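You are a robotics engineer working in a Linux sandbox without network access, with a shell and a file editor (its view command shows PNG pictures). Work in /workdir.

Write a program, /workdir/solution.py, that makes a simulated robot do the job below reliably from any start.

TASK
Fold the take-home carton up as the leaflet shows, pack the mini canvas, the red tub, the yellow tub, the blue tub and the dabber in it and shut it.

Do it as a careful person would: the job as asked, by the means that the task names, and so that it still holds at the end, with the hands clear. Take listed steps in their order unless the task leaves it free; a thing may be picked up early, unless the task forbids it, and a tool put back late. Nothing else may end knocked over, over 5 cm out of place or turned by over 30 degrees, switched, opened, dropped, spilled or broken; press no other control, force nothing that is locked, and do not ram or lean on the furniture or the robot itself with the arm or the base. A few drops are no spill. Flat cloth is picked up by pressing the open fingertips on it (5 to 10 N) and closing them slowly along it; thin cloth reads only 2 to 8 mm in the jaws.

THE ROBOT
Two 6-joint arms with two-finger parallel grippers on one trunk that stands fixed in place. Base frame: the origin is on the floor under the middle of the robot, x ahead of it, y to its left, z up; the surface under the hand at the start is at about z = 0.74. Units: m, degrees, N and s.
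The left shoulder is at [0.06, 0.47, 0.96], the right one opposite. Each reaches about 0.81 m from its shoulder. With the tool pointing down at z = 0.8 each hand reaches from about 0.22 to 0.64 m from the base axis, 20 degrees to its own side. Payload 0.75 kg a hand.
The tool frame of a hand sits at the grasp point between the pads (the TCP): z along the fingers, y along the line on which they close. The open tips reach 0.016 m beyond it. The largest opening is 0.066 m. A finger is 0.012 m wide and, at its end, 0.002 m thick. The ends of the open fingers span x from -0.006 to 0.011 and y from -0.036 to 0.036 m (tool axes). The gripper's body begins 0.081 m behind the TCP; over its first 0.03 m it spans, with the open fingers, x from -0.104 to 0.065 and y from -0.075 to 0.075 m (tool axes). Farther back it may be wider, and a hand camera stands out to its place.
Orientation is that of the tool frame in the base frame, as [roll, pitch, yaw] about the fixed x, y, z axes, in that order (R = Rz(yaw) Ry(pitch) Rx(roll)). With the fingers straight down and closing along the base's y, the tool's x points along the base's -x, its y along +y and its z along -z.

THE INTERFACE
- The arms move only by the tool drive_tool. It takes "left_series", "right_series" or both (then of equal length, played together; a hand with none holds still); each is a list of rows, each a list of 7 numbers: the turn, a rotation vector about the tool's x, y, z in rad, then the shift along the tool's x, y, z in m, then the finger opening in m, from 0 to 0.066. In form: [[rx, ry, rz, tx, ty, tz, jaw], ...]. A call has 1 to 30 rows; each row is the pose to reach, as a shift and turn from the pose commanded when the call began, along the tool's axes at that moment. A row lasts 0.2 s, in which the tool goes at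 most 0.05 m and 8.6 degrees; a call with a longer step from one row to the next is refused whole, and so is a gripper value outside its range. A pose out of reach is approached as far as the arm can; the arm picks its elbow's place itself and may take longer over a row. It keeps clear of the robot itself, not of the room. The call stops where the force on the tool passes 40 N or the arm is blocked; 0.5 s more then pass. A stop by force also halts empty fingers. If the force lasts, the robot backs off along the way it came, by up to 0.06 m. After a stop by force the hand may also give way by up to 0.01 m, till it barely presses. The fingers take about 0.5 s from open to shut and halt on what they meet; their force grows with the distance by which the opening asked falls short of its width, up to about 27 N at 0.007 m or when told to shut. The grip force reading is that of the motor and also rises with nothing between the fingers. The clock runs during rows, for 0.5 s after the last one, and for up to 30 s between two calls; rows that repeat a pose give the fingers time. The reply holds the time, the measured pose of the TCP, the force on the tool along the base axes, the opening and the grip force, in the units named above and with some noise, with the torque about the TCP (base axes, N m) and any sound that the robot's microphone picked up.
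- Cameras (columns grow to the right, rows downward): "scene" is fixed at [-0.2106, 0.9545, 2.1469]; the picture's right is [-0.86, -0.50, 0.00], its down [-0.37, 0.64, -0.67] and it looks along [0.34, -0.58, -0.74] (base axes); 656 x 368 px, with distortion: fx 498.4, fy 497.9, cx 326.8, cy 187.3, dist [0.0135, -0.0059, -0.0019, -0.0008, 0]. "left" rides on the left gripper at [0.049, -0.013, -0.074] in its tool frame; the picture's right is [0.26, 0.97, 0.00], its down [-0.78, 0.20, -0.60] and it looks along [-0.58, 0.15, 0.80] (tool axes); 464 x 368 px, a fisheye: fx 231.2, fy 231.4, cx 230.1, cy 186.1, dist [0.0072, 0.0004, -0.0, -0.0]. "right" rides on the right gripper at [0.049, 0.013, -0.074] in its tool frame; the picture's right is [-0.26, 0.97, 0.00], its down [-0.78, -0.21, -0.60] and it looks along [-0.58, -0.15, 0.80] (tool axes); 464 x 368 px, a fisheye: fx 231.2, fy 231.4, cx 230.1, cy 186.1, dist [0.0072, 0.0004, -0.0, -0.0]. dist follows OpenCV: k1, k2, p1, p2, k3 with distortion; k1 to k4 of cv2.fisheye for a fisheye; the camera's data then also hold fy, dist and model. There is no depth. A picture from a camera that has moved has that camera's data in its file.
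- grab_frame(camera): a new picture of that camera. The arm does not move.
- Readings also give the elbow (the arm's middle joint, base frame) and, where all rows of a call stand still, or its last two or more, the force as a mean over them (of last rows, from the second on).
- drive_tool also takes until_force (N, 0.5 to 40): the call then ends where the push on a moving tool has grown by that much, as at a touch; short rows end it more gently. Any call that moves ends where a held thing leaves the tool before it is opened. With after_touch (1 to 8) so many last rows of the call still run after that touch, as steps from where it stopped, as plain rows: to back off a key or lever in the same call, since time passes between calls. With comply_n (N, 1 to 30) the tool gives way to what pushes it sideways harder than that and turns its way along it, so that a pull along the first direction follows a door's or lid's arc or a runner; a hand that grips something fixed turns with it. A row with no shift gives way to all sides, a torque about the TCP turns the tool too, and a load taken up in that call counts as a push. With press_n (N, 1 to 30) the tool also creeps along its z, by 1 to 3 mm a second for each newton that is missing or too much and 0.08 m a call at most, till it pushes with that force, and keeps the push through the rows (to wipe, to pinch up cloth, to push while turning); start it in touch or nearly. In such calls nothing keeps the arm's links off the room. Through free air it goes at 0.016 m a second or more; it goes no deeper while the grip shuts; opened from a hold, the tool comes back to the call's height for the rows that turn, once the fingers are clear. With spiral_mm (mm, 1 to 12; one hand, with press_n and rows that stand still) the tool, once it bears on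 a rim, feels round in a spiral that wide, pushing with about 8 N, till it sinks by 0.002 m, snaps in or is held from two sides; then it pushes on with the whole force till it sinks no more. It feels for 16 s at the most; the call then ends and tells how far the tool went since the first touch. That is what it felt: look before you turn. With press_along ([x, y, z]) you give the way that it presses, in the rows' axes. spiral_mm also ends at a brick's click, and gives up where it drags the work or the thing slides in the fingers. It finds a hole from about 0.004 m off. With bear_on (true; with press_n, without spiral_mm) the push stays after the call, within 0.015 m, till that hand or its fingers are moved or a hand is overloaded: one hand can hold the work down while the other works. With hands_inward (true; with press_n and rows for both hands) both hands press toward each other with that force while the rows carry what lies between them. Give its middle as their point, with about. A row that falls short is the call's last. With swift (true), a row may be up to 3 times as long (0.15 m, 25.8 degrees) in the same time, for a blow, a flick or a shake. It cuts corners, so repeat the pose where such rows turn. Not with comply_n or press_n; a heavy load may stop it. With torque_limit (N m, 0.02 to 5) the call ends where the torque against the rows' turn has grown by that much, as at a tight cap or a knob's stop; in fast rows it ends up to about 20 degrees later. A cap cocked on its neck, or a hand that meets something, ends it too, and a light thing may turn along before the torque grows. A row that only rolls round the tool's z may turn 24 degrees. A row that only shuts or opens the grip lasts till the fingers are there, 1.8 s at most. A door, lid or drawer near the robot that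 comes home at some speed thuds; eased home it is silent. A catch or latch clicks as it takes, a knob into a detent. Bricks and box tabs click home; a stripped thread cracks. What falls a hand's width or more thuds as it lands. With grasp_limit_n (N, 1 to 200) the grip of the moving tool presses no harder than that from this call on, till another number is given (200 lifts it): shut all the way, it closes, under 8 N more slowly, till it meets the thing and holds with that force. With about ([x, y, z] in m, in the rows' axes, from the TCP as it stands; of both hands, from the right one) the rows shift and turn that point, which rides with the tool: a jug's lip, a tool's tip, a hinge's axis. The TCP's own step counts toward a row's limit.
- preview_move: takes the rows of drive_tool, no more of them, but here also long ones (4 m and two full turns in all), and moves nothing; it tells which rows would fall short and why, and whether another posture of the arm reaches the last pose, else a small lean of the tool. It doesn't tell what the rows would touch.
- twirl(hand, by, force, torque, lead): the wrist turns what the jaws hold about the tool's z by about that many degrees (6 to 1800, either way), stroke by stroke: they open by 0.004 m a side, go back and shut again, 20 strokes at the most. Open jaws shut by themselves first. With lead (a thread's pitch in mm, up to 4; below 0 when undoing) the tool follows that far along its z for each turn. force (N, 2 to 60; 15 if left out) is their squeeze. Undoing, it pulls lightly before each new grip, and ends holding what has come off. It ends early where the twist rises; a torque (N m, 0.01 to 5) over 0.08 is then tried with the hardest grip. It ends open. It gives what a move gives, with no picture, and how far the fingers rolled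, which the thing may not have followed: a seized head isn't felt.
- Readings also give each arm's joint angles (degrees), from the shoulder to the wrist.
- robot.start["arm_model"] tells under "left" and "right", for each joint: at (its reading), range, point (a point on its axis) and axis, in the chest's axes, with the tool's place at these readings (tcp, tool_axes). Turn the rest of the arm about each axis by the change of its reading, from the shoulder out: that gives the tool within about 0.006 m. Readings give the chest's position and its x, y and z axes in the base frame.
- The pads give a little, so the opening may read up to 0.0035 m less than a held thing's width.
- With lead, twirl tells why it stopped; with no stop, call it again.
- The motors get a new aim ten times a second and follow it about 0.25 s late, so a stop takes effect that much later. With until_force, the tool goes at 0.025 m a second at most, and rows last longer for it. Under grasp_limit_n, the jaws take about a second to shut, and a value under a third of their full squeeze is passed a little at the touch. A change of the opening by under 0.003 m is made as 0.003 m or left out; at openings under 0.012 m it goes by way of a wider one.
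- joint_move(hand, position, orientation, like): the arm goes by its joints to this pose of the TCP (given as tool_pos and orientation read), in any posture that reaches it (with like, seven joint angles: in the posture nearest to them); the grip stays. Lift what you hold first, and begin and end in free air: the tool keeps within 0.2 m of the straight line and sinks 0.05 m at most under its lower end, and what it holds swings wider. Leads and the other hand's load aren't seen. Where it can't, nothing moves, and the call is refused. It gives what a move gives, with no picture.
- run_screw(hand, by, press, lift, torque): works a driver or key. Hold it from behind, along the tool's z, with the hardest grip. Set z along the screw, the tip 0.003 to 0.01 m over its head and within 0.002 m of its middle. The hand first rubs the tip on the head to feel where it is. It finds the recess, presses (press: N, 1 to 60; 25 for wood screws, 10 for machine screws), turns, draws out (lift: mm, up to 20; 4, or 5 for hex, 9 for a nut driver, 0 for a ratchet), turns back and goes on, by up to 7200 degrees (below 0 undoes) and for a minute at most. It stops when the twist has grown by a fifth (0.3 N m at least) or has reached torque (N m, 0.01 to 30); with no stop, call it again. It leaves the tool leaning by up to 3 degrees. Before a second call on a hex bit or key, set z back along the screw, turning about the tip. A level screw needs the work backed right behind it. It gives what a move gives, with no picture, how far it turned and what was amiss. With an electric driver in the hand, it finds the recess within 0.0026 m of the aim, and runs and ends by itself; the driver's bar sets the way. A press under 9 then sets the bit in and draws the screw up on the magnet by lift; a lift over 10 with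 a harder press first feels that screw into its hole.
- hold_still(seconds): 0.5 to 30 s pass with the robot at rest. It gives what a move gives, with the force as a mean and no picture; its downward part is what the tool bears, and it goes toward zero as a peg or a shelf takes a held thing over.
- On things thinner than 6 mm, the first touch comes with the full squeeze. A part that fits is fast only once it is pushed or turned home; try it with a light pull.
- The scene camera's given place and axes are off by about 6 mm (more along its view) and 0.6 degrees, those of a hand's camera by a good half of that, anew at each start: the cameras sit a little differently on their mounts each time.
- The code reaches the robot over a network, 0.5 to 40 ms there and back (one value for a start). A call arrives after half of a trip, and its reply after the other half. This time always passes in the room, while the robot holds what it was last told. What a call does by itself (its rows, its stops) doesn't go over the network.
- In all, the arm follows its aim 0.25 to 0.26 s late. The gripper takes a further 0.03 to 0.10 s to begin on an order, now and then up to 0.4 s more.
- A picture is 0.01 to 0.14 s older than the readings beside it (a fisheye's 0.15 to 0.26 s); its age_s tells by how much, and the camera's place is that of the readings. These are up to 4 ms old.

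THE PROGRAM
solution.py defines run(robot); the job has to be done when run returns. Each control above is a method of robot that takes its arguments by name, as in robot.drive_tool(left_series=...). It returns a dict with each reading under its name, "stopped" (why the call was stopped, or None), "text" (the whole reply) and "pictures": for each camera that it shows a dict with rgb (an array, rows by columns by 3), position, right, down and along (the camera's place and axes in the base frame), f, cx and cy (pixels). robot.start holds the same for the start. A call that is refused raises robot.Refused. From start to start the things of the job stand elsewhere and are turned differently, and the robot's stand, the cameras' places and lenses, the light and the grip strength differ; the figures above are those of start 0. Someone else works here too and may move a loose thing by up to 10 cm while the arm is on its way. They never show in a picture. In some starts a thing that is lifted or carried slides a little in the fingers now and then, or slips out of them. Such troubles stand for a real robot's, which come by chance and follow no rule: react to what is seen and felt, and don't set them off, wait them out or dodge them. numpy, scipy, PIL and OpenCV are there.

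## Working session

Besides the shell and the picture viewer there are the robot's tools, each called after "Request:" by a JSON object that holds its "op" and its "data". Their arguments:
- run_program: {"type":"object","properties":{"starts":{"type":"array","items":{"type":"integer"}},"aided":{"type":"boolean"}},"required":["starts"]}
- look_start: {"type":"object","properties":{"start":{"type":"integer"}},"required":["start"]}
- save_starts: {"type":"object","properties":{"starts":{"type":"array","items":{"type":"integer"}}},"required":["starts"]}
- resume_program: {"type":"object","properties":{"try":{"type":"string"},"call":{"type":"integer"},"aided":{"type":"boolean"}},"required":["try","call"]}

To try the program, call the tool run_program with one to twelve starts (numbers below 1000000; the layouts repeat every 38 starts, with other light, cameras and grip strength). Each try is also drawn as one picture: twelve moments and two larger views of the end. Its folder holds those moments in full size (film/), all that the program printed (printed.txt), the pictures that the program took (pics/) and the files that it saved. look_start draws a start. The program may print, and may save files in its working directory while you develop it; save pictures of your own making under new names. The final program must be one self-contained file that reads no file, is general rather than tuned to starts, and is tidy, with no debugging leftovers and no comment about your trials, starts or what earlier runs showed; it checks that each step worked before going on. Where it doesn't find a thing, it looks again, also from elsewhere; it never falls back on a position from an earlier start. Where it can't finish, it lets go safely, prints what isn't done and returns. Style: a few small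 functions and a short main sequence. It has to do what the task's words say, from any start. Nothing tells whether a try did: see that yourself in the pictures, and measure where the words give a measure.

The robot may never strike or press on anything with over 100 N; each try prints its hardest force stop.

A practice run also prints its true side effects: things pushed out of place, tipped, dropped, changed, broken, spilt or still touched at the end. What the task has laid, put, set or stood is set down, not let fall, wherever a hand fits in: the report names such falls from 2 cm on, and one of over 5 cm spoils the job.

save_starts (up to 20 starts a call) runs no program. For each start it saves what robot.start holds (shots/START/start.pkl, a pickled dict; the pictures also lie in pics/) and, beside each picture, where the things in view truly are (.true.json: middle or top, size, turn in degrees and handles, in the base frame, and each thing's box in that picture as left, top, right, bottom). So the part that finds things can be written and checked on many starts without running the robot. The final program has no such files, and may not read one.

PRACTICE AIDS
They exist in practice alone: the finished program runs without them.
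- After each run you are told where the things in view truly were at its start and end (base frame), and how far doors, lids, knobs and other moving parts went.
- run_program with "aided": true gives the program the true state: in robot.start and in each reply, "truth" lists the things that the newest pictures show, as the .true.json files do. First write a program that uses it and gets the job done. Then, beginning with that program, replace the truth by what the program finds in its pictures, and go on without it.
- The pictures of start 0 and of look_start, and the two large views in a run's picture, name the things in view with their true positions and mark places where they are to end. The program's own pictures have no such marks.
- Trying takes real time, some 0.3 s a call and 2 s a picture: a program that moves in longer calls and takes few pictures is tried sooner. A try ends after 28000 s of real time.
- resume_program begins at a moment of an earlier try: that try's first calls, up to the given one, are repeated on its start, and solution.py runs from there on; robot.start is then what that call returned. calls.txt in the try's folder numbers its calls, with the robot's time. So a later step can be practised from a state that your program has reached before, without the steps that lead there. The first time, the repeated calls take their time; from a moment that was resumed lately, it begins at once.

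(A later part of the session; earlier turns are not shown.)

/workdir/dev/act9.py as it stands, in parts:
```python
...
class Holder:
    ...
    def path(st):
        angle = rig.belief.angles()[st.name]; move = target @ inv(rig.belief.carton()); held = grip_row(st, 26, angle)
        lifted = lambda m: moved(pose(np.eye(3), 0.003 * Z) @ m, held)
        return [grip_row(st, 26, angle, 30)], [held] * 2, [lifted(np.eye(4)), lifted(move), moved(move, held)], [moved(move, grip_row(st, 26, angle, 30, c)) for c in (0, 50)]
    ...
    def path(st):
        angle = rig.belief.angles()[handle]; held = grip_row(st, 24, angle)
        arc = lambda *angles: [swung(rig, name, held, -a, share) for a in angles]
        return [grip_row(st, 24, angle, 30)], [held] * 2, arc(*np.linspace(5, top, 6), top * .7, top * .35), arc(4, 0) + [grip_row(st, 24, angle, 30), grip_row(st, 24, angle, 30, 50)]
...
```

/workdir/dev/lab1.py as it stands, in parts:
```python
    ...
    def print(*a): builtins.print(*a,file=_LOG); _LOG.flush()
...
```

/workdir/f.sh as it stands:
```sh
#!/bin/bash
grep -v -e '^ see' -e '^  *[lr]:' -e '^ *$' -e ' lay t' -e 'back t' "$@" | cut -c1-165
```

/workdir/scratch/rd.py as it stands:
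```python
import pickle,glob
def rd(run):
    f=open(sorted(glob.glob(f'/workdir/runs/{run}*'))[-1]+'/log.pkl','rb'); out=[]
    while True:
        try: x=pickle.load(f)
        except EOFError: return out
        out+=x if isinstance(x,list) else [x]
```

View /workdir/scratch/a.png

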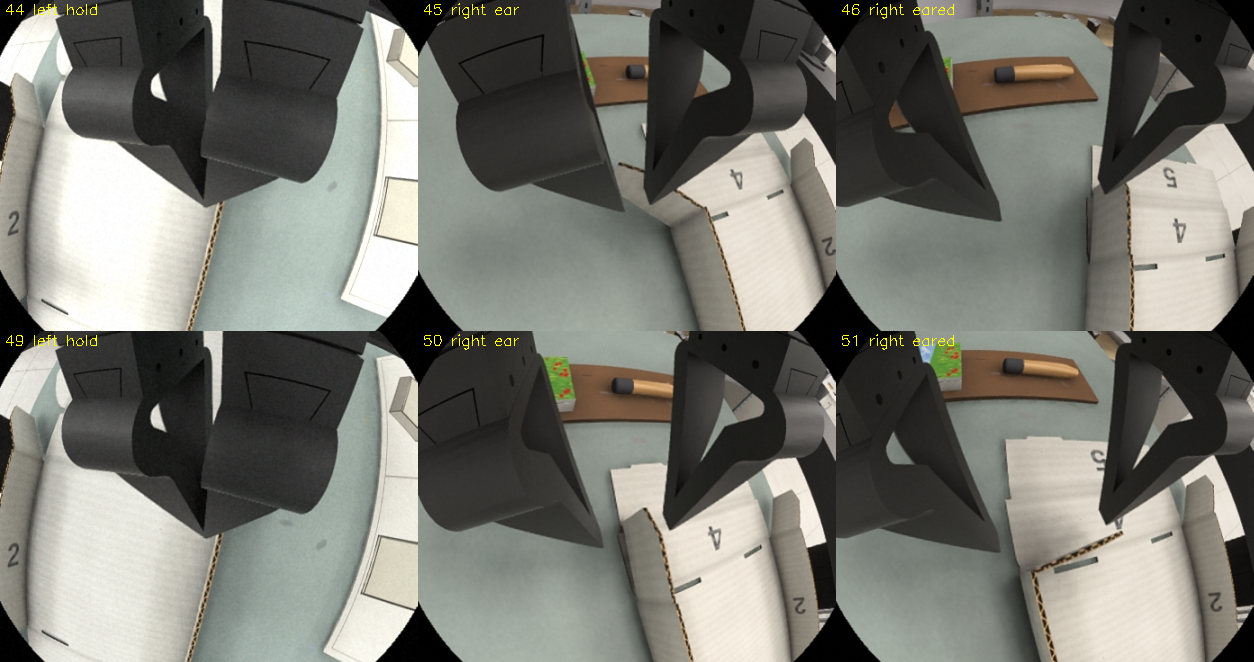

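```bash
cd /workdir; ./f.sh runs/032_start8/log.txt | grep -v -e '^ stance'  | awk '/DONE sideL/{exit} 1' | cut -c1-200; python3 - <<'E'
import sys; sys.path.insert(0,'scratch')
from rd import rd
for s in (8,9):
  L=rd(f'032_start{s}')
  for i,r in enumerate(L):
    t=r['truth']
    if r['n']<170: print(i,r['tag'],r['n'],*[f"{n}={t[n]['now']:.0f}" for n in ('sideR','fearR','bearR','sideL','fearL','bearL') if n in t and abs(t[n]['now'])>1.5])
E
```

```text
#18 slid to [0.4 -0.09] t=13.5 | l [119 155 57] e[1 -1 2] F[1 -2 -6] gap 0.0/24 | | [0.404, -0.09, 0.742] 1.0 0
== mark 18 placed
  bears 11.0 reads [-10.   9.  24.]
TIP sideR lean 0 F6.5 sh0.7 g4.8 [4: 3.4 g4.9] [20: 17.3 g6.1] [36: 3.6 g0.0] -> 6.8 [0.411, -0.097, 0.742] 2.0
== mark 40 sideR
  bears 8.5 reads [-6. 10. 23.]
SCOOP sideR lean 16 F8 g4.7 5.9 7.1 -> 43.0 [0.409, -0.105] -1.0
== mark 55 sideR
  bears 11.6 reads [-6.  7. 24.]
#68 over t=68.9 | r [65 -63 26] e[7 -5 5] F[9 1 4] gap 0.0/26 | sideR=136 fearR=-3 bearR=-3 | [0.411, -0.107, 0.741] -1.0 0
  bears 21.6 reads [ 8. -3. 29.]
#74 one t=73.3 | r [58 -62 10] e[1 -6 -6] F[8 -3 29] gap 0.0/26 | sideR=161 fearR=-79 bearR=-79 | [0.41, -0.107, 0.741] -1.0 0
  bears 17.3 reads [ 9.  0. 28.] 18.9 reads [-7.  7. 25.]
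#79 two t=77.4 | r [57 -62 11] e[-0 -6 -6] F[9 1 28] gap 0.0/26 | | [0.41, -0.106, 0.741] -2.0 0
  bears 22.0 reads [ 9. -2. 29.] 21.9 reads [-5.  7. 32.]
#82 two t=78.9 | r [57 -62 11] e[-0 -6 -6] F[9 -2 29] gap 0.0/26 | | [0.41, -0.106, 0.741] -2.0 0
   !! 84 stopped in row 1 (left hand): the force on the tool passed its limit at 40 N ; 
UPSET sideR stopped in row 1 (left hand): the force on the tool passed its limit at 40 N (the readings are from after the stop); the commanded pose is now the measur
== mark 87 sideR
DONE sideR 84.2
#95 carried to [0.4 -0.09] t=94.0 | r [84 22 77] e[-0 2 -1] F[2 2 -5] gap 30.0/0 | sideR=94 fearR=-44 bearR=-43 | [0.401, -0.086, 0.742] 0.0 0
== mark 95 placed
  bears 9.6 reads [-4. 13. 25.]
#109 rocked t=113.9 | r [92 -53 70] e[-0 -1 -5] F[-0 1 -5] gap 30.2/0 | sideL=12 | [0.398, -0.09, 0.742] 1.0 0
== mark 109 sideL
  bears 11.0 reads [-7.  9. 22.]
SCOOP sideL lean 0 F6 g4.4 5.2 12.6 -> 43.9 [0.404, -0.093] 4.0
== mark 124 sideL
  bears 13.6 reads [-8. 10. 27.]
#137 over t=146.4 | r [-66 -55 23] e[-7 0 1] F[-13 -6 11] gap 0.0/27 | sideL=139 fearL=-9 | [0.407, -0.098, 0.741] 4.0 0
  bears 9.9 reads [-13.  -8.  26.]
#140 one t=148.5 | r [-63 -55 18] e[-6 0 1] F[-13 -8 26] gap 0.0/26 | sideL=149 fearL=-33 | [0.408, -0.098, 0.741] 4.0 0
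  bears 16.6 reads [-10.  -5.  24.] 11.1 reads [-7.  6. 25.]
#144 two t=151.8 | r [-60 -55 12] e[-2 1 -5] F[-10 -4 24] gap 0.0/26 | sideL=160 fearL=-72 | [0.409, -0.097, 0.741] 4.0 0
  bears 20.4 reads [-15.  -8.  31.] 15.0 reads [-13.  10.  30.]
#146 two t=152.6 | r [-59 -55 12] e[-2 1 -5] F[-16 -7 31] gap 0.0/26 | | [0.409, -0.097, 0.741] 4.0 0
#149 laid t=156.7 | r [-116 -56  65] e[0 -2 -2] F[5 4 -4] gap 0.0/25 | sideL=94 fearL=-39 | [0.412, -0.099, 0.741] 4.0 0
== mark 150 sideL
0 survey 2
1 survey 3
2 survey 4
3 survey 6
4 survey 7
5 survey 8
6 slide 11
7 slide 12
8 slid 18
9 hold 20
10 tip 24
11 low 27
12  32 sideR=3
13  34 sideR=17 sideL=5
14  36 sideR=4
15 tipped 40 sideR=7
16 hold 42 sideR=7
17 scoop 46 sideR=7
18 scooped 54 sideR=42
19 hold 57 sideR=42
20 lay 62 sideR=42
21 over 68 sideR=136 fearR=-3 bearR=-3
22  74 sideR=161 fearR=-79 bearR=-79
23  79 sideR=161 fearR=-79 bearR=-79
24  82 sideR=161 fearR=-79 bearR=-79
25  86 sideR=95 fearR=-44 bearR=-43
26  87 sideR=95 fearR=-44 bearR=-43
27 carry 89 sideR=95 fearR=-44 bearR=-43
28 carried 95 sideR=94 fearR=-44 bearR=-43 sideL=2
29 hold 97 sideR=94 fearR=-44 bearR=-43 sideL=2
30 rock 102 sideR=94 fearR=-44 bearR=-43
31 rocked 109 sideR=94 fearR=-44 bearR=-43 sideL=12
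32 hold 111 sideR=94 fearR=-44 bearR=-43 sideL=12
33 scoop 115 sideR=94 bearR=-43 sideL=12
34 scooped 123 sideR=94 bearR=-43 sideL=44
35 hold 126 sideR=94 bearR=-43 sideL=44
36 lay 131 sideR=94 bearR=-43 sideL=44
37 over 137 sideR=94 bearR=-43 sideL=139 fearL=-9
38  140 sideR=94 bearR=-43 sideL=149 fearL=-33
39  144 sideR=94 fearR=-44 bearR=-43 sideL=160 fearL=-72
40  146 sideR=94 fearR=-44 bearR=-43 sideL=161 fearL=-73
41 laid 149 sideR=94 bearR=-43 sideL=94 fearL=-39
42 hold 152 sideR=94 bearR=-43 sideL=94 fearL=-39
43 ear 159 sideR=93 fearR=-44 bearR=-43
44 eared 167 sideR=88 fearR=79 bearR=-43
0 survey 2
1 survey 3
2 survey 4
3 survey 6
4 survey 7
5 survey 8
6 slide 11
7 slide 12
8 slid 18
9 hold 20
10 tip 25
11 low 28
12  33 sideR=4
13  35 sideR=18 sideL=5
14  37 sideR=28 sideL=41
15 tipped 42 sideR=7 sideL=20
16 hold 44 sideR=7 sideL=20
17 scoop 49 sideR=7 sideL=20
18 scooped 57 sideR=47 sideL=20
19 hold 60 sideR=47 sideL=20
20 lay 65 sideR=46 sideL=20
21 over 71 sideR=136 fearR=-3 bearR=-3 sideL=20
22  74 sideR=74 sideL=20
23  75 sideR=74 sideL=20
24 carry 77 sideR=74 sideL=20
25 carried 83 sideR=72 sideL=20
26 hold 85 sideR=72 sideL=20
27 lay 90 sideR=72 sideL=20
28 over 96 sideR=139 fearR=-7 bearR=-7 sideL=20
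29  102 sideR=162 fearR=-79 bearR=-79 sideL=20
30  108 sideR=163 fearR=-79 bearR=-79 sideL=20
31  110 sideR=163 fearR=-79 bearR=-79 sideL=20
32  113 sideR=96 fearR=-44 bearR=-44 sideL=20
33  114 sideR=96 fearR=-44 bearR=-44 sideL=20
34 hold 116 sideR=96 fearR=-44 bearR=-44 sideL=20
35 scoop 121 sideR=96 bearR=-44 sideL=20
36 scooped 129 sideR=96 bearR=-44 sideL=42
37 hold 132 sideR=96 bearR=-44 sideL=42
38 lay 137 sideR=96 bearR=-44 sideL=42
39 over 143 sideR=96 bearR=-44 sideL=141 fearL=-12 bearL=-12
40  149 sideR=96 bearR=-44 sideL=161 fearL=-79 bearL=-79
41  153 sideR=96 fearR=-44 sideL=160 fearL=-74 bearL=-66
42  156 sideR=96 fearR=-44 sideL=161 fearL=-74 bearL=-66
43 laid 159 sideR=96 bearR=-44 sideL=95 fearL=-42 bearL=-41
44 hold 162 sideR=96 bearR=-44 sideL=94 fearL=-42 bearL=-41
45 ear 166 sideR=94 fearR=-44
```

```bash
cd /workdir; cat dev/geo1.py dev/cam0.py dev/model0.py dev/kin0.py dev/track0.py; cat b.sh r.sh
```

```text
import itertools
import time
import cv2
import numpy as np
from scipy.spatial import ConvexHull
from scipy.spatial.transform import Rotation as Rot

HANDS = ('left', 'right')
def unit(v):
    v = np.asarray(v, float); return v / np.linalg.norm(v)
def rot(axis, deg): return cv2.Rodrigues(unit(axis) * np.radians(deg))[0]
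def pose(R, p):
    T = np.eye(4); T[:3, :3] = R; T[:3, 3] = p; return T
def inv(T): return pose(T[:3, :3].T, -T[:3, :3].T @ T[:3, 3])
def apply(T, p): return np.asarray(p) @ T[:3, :3].T + T[:3, 3]
def aim(z, y):
    z = unit(z); y = unit(np.asarray(y, float) - z * np.dot(y, z)); return np.column_stack([np.cross(y, z), y, z])
def turn_between(A, B): return Rot.from_matrix(B[:3, :3] @ A[:3, :3].T).as_rotvec()
def sind(a): return np.sin(np.radians(a))
def cosd(a): return np.cos(np.radians(a))
class Cam:
    """A picture with its lens and its place (camera to base)."""
    def __init__(s, pic):
        s.rgb = pic['rgb']; s.fish = pic.get('model') == 'fisheye'
        s.f = np.array([pic['f'], pic.get('fy', pic['f'])]); s.c = np.array([pic['cx'], pic['cy']])
        s.k = np.zeros(5); d = np.asarray(pic.get('dist', []), float); s.k[:len(d)] = d
        R = np.column_stack([pic['right'], pic['down'], pic['along']])
        s.T = pose(Rot.from_matrix(R).as_matrix(), pic['position'])
    def lens(s, q):
        q = np.asarray(q, float); k = s.k
        if s.fish:
            r = np.hypot(q[..., 0], q[..., 1]) + 1e-12; t = np.arctan2(r, q[..., 2]); t2 = t * t
            xy = q[..., :2] * (t * (1 + t2 * (k[0] + t2 * (k[1] + t2 * (k[2] + t2 * k[3])))) / r)[..., None]
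        else:
            z = np.maximum(q[..., 2], 1e-3); x, y = q[..., 0] / z, q[..., 1] / z; r2 = np.minimum(x * x + y * y, 3)
            g = 1 + r2 * (k[0] + r2 * (k[1] + r2 * k[4]))
            xy = np.stack([x * g + 2 * k[2] * x * y + k[3] * (r2 + 2 * x * x), y * g + k[2] * (r2 + 2 * y * y) + 2 * k[3] * x * y], -1)
        return xy * s.f + s.c
    def project(s, p, T=None):
        return s.lens(apply(inv(s.T if T is None else T), p))
    def ray(s, uv):
        xy = (np.asarray(uv, float) - s.c) / s.f; g = xy.copy()
        for _ in range(8):
            if s.fish:
                t = np.linalg.norm(g, axis=-1, keepdims=True) + 1e-12
                q = np.concatenate([g / t * np.sin(t), np.cos(t)], -1)
            else: q = np.concatenate([g, np.ones_like(g[..., :1])], -1)
            g = g + xy - (s.lens(q) - s.c) / s.f
        return q / np.linalg.norm(q, axis=-1, keepdims=True)
    def on_plane(s, uv, z, T=None):
        T = s.T if T is None else T; d = s.ray(uv) @ T[:3, :3].T
        return T[:3, 3] + d * ((z - T[2, 3]) / d[..., 2])[..., None]
from scipy import ndimage
from scipy.spatial import ConvexHull
TABLE_Z = 0.74
CARD = 0.0028
def _mirror(half): return half + [(-u, v) for u, v in half[::-1]]
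def _blank():
    """name: (parent, point on the crease, crease axis, outline), in mm on the flat blank."""
    P = {'base': (None, (0, 0), (1, 0), _mirror([(91.5, -96.5), (91.5, 96.5)])),
         'front': ('base', (0, -96.5), (-1, 0), _mirror([(93.6, -144.7), (93.6, -96.5)])),
         'top': ('front', (0, -144.7), (-1, 0), _mirror([(89.7, -151.5), (90, -144.7)])),
         'inner': ('top', (0, -151.5), (-1, 0), _mirror([(32.5, -196.1), (35, -199), (66, -199), (68.5, -196.1), (86.6, -196.1), (89.7, -151.5)])),
         'back': ('base', (0, 96.5), (1, 0), _mirror([(92, 96.5), (92, 144.5)])),
         'lid': ('back', (0, 144.5), (1, 0), _mirror([(86.7, 144.5), (86.7, 327.7)])),
         'flap': ('lid', (0, 327.7), (1, 0), _mirror([(81.5, 327.7), (69.5, 366.4)]))}
    for n, s in (('L', -1), ('R', 1)):
        f = lambda pts: [(s * u, v) for u, v in pts][::s]
        P['side' + n] = ('base', (s * 91.5, 0), (0, -s), f([(91.5, -93.3), (140, -93.3), (140, 93.3), (91.5, 93.3)]))
        P['fear' + n] = ('side' + n, (0, -93.3), (-1, 0), f([(95.3, -152), (128, -152), (138.1, -133), (138.1, -93.3), (95.3, -93.3)]))
        P['bear' + n] = ('side' + n, (0, 93.3), (1, 0), f([(95.3, 93.3), (138.1, 93.3), (138.1, 128), (128, 147.1), (95.3, 147.1)]))
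        P['wing' + n] = ('lid', (s * 86.7, 0), (0, -s), f([(86.7, 149.2), (97, 152.4), (107, 160.6), (117, 173.6), (127.3, 193), (127.3, 304.5), (86.7, 320.2)]))
    return {n: (p, np.array([*h, 0]) / 1000 + [0, 0, CARD / 2], np.array([*a, 0.]), np.array(o) / 1000) for n, (p, h, a, o) in P.items()}
PANELS = _blank()
SLOTS = [np.array([(s * 33, -92.1), (s * 69.5, -92.1), (s * 69.5, -87.3), (s * 33, -87.3)][::s]) / 1000 for s in (-1, 1)]

def fold(angles):
    """Each panel's place in the carton's frame at these crease angles."""
    F = {'base': np.eye(4)}
    for n, (parent, h, axis, _) in PANELS.items():
        if parent:
            R = rot(axis, angles.get(n, 0.)); F[n] = F[parent] @ pose(R, h - R @ h)
    return F

def inside(poly, q):
    a, b = poly, np.roll(poly, -1, 0); x, y = q[:, :1], q[:, 1:2]
    cross = ((a[:, 1] > y) != (b[:, 1] > y)) & (x < (b[:, 0] - a[:, 0]) * (y - a[:, 1]) / (b[:, 1] - a[:, 1] + 1e-12) + a[:, 0])
    return cross.sum(1) % 2 == 1

def rim_points(step=0.004):
    """Points on the blank's cut outline: panel, place, outward normal."""
    out = []
    for n, (_, _, _, o) in PANELS.items():
        for a, b in zip(o, np.roll(o, -1, 0)):
            L = np.linalg.norm(b - a); d = (b - a) / L; k = int(L / step)
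            for t in (np.arange(k) + .5) / max(k, 1):
                out.append((n, a + (b - a) * t, np.array([d[1], -d[0]])))
    names, p, nrm = (np.array(x) for x in zip(*out))
    gap = np.ones(len(p))
    for off in (0.006, 0.001):
        for _, _, _, o in PANELS.values(): gap[inside(o, p + off * nrm)] = off
    return names, p, nrm, gap
SHOULDER = {'left': np.array([0.06, 0.47, 0.96]), 'right': np.array([0.06, -0.47, 0.96])}
UPPER, KINK, FORE, HAND = np.hypot(0.3, 0.06), np.degrees(np.arctan(0.2)), 0.3, 0.1997
X, Y, Z = np.eye(3)
TOOL = np.array([[0, 0, 1], [0, 1, 0], [-1, 0, 0.]])
def joints_of(h, reading):
    q = np.delete(np.array(reading[h + '_joint angles'], float), 2)
    return q * ([-1, 1, 1, -1, 1, -1] if h == 'left' else 1)
def chain(h, q):
    """Tool pose, and each joint's point and axis."""
    R0 = rot(Z, q[0]); s = SHOULDER[h]
    e = s + R0 @ rot(Y, q[1] + KINK) @ Z * UPPER
    R2 = R0 @ rot(Y, q[1] + q[2] - 90); w = e + R2[:, 0] * FORE
    R3 = R2 @ rot(X, q[3]); R5 = R3 @ rot(Y, q[4]) @ rot(X, q[5])
    return pose(R5 @ TOOL, w + R5[:, 0] * HAND), np.array([s, s, e, w, w, w]), np.array([Z, R0[:, 1], R0[:, 1], R2[:, 0], R3[:, 1], R5[:, 0]])
def solve(h, T, like=None):
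    d = T[:3, 3] - HAND * T[:3, 2] - SHOULDER[h]; L = np.linalg.norm(d)
    q0 = np.degrees(np.arctan2(d[1], d[0]))
    bend = np.degrees(np.arccos(np.clip((L * L - UPPER ** 2 - FORE ** 2) / (2 * UPPER * FORE), -1, 1)))
    lean = np.degrees(np.arctan2(np.hypot(d[0], d[1]), d[2]) - np.arctan2(FORE * np.sin(np.radians(bend)), UPPER + FORE * np.cos(np.radians(bend))))
    q1, q2 = lean - KINK, bend + KINK
    M = (rot(Z, q0) @ rot(Y, q1 + q2 - 90)).T @ T[:3, :3] @ TOOL.T
    q4 = np.degrees(np.arccos(np.clip(M[0, 0], -1, 1))); q3 = np.degrees(np.arctan2(M[1, 0], -M[2, 0])); q5 = np.degrees(np.arctan2(M[0, 1], M[0, 2]))
    q = np.array([q0, q1, q2, q3, q4, q5])
    if like is not None and like[4] < 0: q[3:] = (q3 + 360) % 360 - 180, -q4, (q5 + 360) % 360 - 180
    return q, L
NAMES = list(PANELS)
HINGES = NAMES[1:]
def _lineage(n): return [] if n == 'base' else _lineage(PANELS[n][0]) + [n]
MOVED_BY = np.array([[j in _lineage(n) for j in HINGES] for n in NAMES])
def _edges(step=0.005):
    """Points along the panels' borders: panel, place, outward normal, and the panel creased on there (or -1)."""
    out = []
    for i, n in enumerate(NAMES):
        for o in [PANELS[n][3]] + ([s[::-1] for s in SLOTS] if n == 'base' else []):
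            for a, b in zip(o, np.roll(o, -1, 0)):
                L = np.linalg.norm(b - a); m = np.array([(b - a)[1], -(b - a)[0]]) / L; k = round(L / step)
                for t in (np.arange(k) + .5) / max(k, 1):
                    p = a + (b - a) * t
                    near = [j for j, c in enumerate(NAMES) if j != i and inside(PANELS[c][3], (p + 0.0005 * m)[None])[0]]
                    if not near or near[0] > i:
                        out += [(i, (*p, z), (*m, 0), near[0] if near else -1) for z in (0, CARD)]
    return [np.array(c) for c in zip(*out)]
E_PANEL, E_POINT, E_OUT, E_CREASE = _edges()
def _hull(o):
    v = o[ConvexHull(o).vertices]; d = np.roll(v, -1, 0) - v; m = np.c_[d[:, 1], -d[:, 0]] / np.linalg.norm(d, axis=1)[:, None]
    return m, (m * v).sum(1)
HULLS = [_hull(PANELS[n][3]) for n in NAMES]

def panel_hits(F, eye, points):
    """For each panel, where the line of sight to each point meets it (1 is at the point), or inf."""
    out = np.full((len(NAMES), len(points)), np.inf)
    for i, (m, c) in enumerate(HULLS):
        I = inv(F[i]); e = apply(I, eye); d = apply(I, points) - e
        for z in (0.0003, CARD - 0.0003):
            t = (z - e[2]) / np.where(abs(d[:, 2]) < 1e-9, 1e-9, d[:, 2])
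            ok = (((e[:2] + d[:, :2] * t[:, None]) @ m.T - c).max(1) < -0.0003) & (t > 0)
            out[i] = np.minimum(out[i], np.where(ok, t, np.inf))
    return out

def turned(T, w, d):
    return pose(Rot.from_rotvec(w).as_matrix() @ T[:3, :3], T[:3, 3] + d)

class Belief:
    """A Kalman filter over the carton's pose, its crease angles and the errors of both arms."""
    CARTON, ANGLES, ARM = slice(0, 6), slice(6, 20), {'left': slice(20, 29), 'right': slice(29, 38)}
    def __init__(s, C):
        s.C0 = C; s.x = np.zeros(38)
        arm = [*np.radians([.5, .6, .8, 2, 2, 2]), .002, .002, .002]
        s.P = np.diag(np.array([.002, .002, .05, .015, .015, .0002] + [.003] * 14 + arm * 2) ** 2)
    def carton(s, x=None):
        x = s.x if x is None else x; return turned(s.C0, x[:3], x[3:6])
    def angles(s): return dict(zip(HINGES, np.degrees(s.x[s.ANGLES])))
    def frames(s, x=None):
        x = s.x if x is None else x; F = fold(dict(zip(HINGES, np.degrees(x[s.ANGLES])))); C = s.carton(x)
        return np.array([C @ F[n] for n in NAMES])
    def reset(s, i, value, sd):
        s.x[i] = value; s.P[i, :] = s.P[:, i] = 0; s.P[i, i] = sd ** 2
    def expect(s, name, deg, sd): s.reset(6 + HINGES.index(name), np.radians(deg), np.radians(sd))
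    def loosen(s, part, sd): s.P[part, part] += np.diag(np.square(sd))
    def shaken(s, shift, turn, tilt=0.):
        """The carton may have slid, turned and tipped by about this much (m, degrees)."""
        s.C0 = s.carton(); s.x[:6] = 0
        s.loosen(s.CARTON, [*np.radians([tilt, tilt, turn]), shift, shift, np.radians(tilt) * .08])
    def level(s):
        C = s.carton(); s.C0 = pose(rot(Z, np.degrees(np.arctan2(C[1, 0], C[0, 0]))), [*C[:2, 3], TABLE_Z]); s.x[:6] = 0
        for i, sd in ((0, .002), (1, .002), (5, .0002)): s.reset(i, 0, sd)
    @staticmethod
    def arm_jacobian(h, q):
        T, P, A = chain(h, q)
        return np.block([[A.T, np.zeros((3, 3))], [np.cross(A, T[:3, 3] - P).T, np.eye(3)]])
    def true_tool(s, h, T, q, x=None, sign=1):
        e = sign * s.arm_jacobian(h, q) @ (s.x if x is None else x)[s.ARM[h]]; return turned(T, e[:3], e[3:])

    def sight(s, cam, h, T, q, mount, x):
        """The edges in view: pixel, normal, kind, and the normal shift's derivative by the state."""
        F = s.frames(x); tool = s.true_tool(h, T, q, x); eye = tool @ mount
        R = F[E_PANEL, :3, :3]; top = E_POINT[:, 2] > 0; crease = E_CREASE >= 0
        bend = np.where(crease, x[5 + E_CREASE], 0)
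        local = E_POINT - E_OUT * (top * np.tan(np.clip(bend, 0, 2.1) / 2) * CARD / 2)[:, None]
        p = np.einsum('nij,nj->ni', R, local) + F[E_PANEL, :3, 3]; m = np.einsum('nij,nj->ni', R, E_OUT)
        up = R[:, :, 2] * np.where(top, 1, -1)[:, None]; v = eye[:3, 3] - p; far = np.linalg.norm(v, axis=1)
        face, cut = (up * v).sum(1) / far > 0.05, (m * v).sum(1) / far > 0.05
        uv = cam.project(p, eye); H, W = cam.rgb.shape[:2]
        k = np.flatnonzero((face | cut & ~crease) & (uv > 3).all(1) & (uv < [W - 4, H - 4]).all(1) & (p[:, 2] > TABLE_Z - .02))
        hits = panel_hits(F, eye[:3, 3], p[k]); col = np.arange(len(k))
        hits[E_PANEL[k], col] = np.inf; hits[np.where(crease[k], E_CREASE[k], E_PANEL[k]), col] = np.inf
        first = hits.min(0); keep = first > 1 - 0.0005 / far[k]; k = k[keep]; backed = np.isfinite(first[keep])
        p, uv, face, cut, crease = p[k], uv[k], face[k], cut[k], crease[k]
        D = np.stack([(cam.project(p + 1e-4 * e, eye) - uv) / 1e-4 for e in np.eye(3)], -1)
        t = np.einsum('nij,nj->ni', D, np.cross(up[k], m[k])); size = np.linalg.norm(t, axis=1); t /= size[:, None]
        n = np.c_[t[:, 1], -t[:, 0]]; g = np.einsum('ni,nij->nj', n, D)
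        flip = np.sign((g * np.where(face[:, None], m[k], up[k])).sum(1))[:, None]; n, g = n * flip, g * flip
        kind = np.where(crease, np.where(abs(bend[k]) < .45, 3, 2), np.where(face, np.where(cut | ~backed, 0, 2), 1))
        band = np.where(cut, abs((g * up[k]).sum(1)) * CARD, 0)
        J = np.zeros((len(k), 38)); J[:, :3] = np.cross(p - F[0, :3, 3], g); J[:, 3:6] = g
        for j, name in enumerate(HINGES):
            J[:, 6 + j] = MOVED_BY[E_PANEL[k], j] * (np.cross(p - apply(F[j + 1], PANELS[name][1]), g) @ (F[j + 1, :3, :3] @ PANELS[name][2]))
        J[:, s.ARM[h]] = -np.c_[np.cross(p - tool[:3, 3], g), g] @ s.arm_jacobian(h, q)
        weight = np.clip(size * 0.005 / 4, 0, 1) * np.where((kind == 1) & (band < 2.5), 0, 1) * np.array([1, .5, .5, .25])[kind]
        k2 = weight > 0
        return uv[k2], n[k2], kind[k2], J[k2], weight[k2], E_PANEL[k][k2]

    @staticmethod
    def profiles(grey, blind, uv, n, kind, reach):
        """How strongly the picture shows each edge at each shift along its normal."""
        d = np.arange(-reach - 2, reach + 2.1, 0.5 if reach < 8 else 1.); step = round(1 / (d[1] - d[0]))
        def sample(img, side, border):
            w = (uv[:, None] + n[:, None] * d[None, :, None] + side * n[:, None, ::-1] * [1, -1]).astype(np.float32)
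            return cv2.remap(img, w[..., 0], w[..., 1], cv2.INTER_LINEAR, borderValue=border)
        g = sum(sample(grey, a, 0) for a in (-2, 0, 2)) / 3; a = 2 * step; mid = g[:, a:-a]
        fall = g[:, step:-3 * step] - g[:, 3 * step:-step]
        e = np.choose(kind[:, None], [fall, -fall, 1.5 * abs(fall), 3 * (np.minimum(g[:, :-2 * a], g[:, 2 * a:]) - mid)])
        hidden = sample(blind, 0, 1)[:, a:-a] > 0
        return d[a:-a], np.where(hidden, 0, np.clip(e, 0, None)), hidden[:, hidden.shape[1] // 2]

    def update(s, pic, h, T, q, mount):
        """Fits the model to a hand camera's picture. Returns the share of edges found, for each panel and in all."""
        cam = Cam(pic); view = (cam, h, T, q, mount)
        light = np.percentile(cam.rgb[..., 0], 90)
        blind = cv2.dilate(cv2.morphologyEx((cam.rgb.max(2) < 0.36 * light).astype(np.uint8), cv2.MORPH_OPEN, np.ones((6, 6))), np.ones((7, 7))).astype(np.float32)
        log = np.log(cam.rgb[..., 0].astype(np.float32) + 0.25 * light)
        x = s.x.copy(); info = np.linalg.inv(s.P); P = s.P
        for round_, keep in enumerate((1, .6, .35, .2, .12, .07, .04, 0, 0)):
            uv, n, kind, J, weight, panel = s.sight(*view, x)
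            if len(uv) < 15: return {}, 0.
            sd = np.clip(keep * np.sqrt(((J @ s.P) * J).sum(1)), 0, 20) + 0.8
            reach = int(min(40, 2.5 * np.percentile(sd, 90)))
            d, e, hidden = s.profiles(cv2.GaussianBlur(log, (0, 0), 0.6 + reach / 25), blind, uv, n, kind, reach)
            peak = (e >= np.roll(e, 1, 1)) & (e > np.roll(e, -1, 1)); peak[:, [0, -1]] = False
            like = peak * np.clip((e - 0.012) / 0.08, 0, 1) * (1 + e)
            lo, hi = np.roll(e, 1, 1), np.roll(e, -1, 1)
            at = d + (d[1] - d[0]) * np.clip((hi - lo) / (2 * (2 * e - lo - hi) + 1e-6), -.5, .5)
            dx = np.zeros(38)
            for _ in range(4):
                w = like * np.exp(-0.5 * ((at - (J @ dx)[:, None]) / sd[:, None]) ** 2)
                total = w.sum(1); r = (w * at).sum(1) / (total + 1e-9)
                w = weight * ~hidden * total / (total + 0.15) / (2 * sd) ** 2
                A = J.T @ (J * w[:, None]) + info
                dx = np.linalg.solve(A, J.T @ (w * r) - info @ (x - s.x))
            x += dx
        found = (total > 0.2) * weight * ~hidden; seen = weight * ~hidden * (kind < 2)
        share = {n: ((found * (kind < 2))[panel == i].sum(), seen[panel == i].sum()) for i, n in enumerate(NAMES)}
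        s.debug = (uv, n, kind, hidden, total, r)
        s.fit = x, np.linalg.inv(A)
        return share, (found * (kind < 2)).sum() / (seen.sum() + 5)
    def accept(s): s.x, s.P = s.fit[0], (s.fit[1] + s.fit[1].T) / 2
#!/bin/bash
cd /workdir/dev; cat geo1.py cam0.py model0.py kin0.py track0.py rig2.py lab1.py "$@" > ../solution.py; echo 'OPT={}' >> ../solution.py; python3 -m py_compile ../solution.py
#!/bin/bash
# r.sh try call files...
T=$1; N=$2; shift 2; /workdir/b.sh "$@"
python3 - <<PY
import pickle,glob
S=pickle.load(open(sorted(glob.glob('/workdir/runs/$T*'))[-1]+'/states.pkl','rb'))
open('/workdir/solution.py','a').write('\nRESUME=($N,%r)\n'%S[$N])
PY
```

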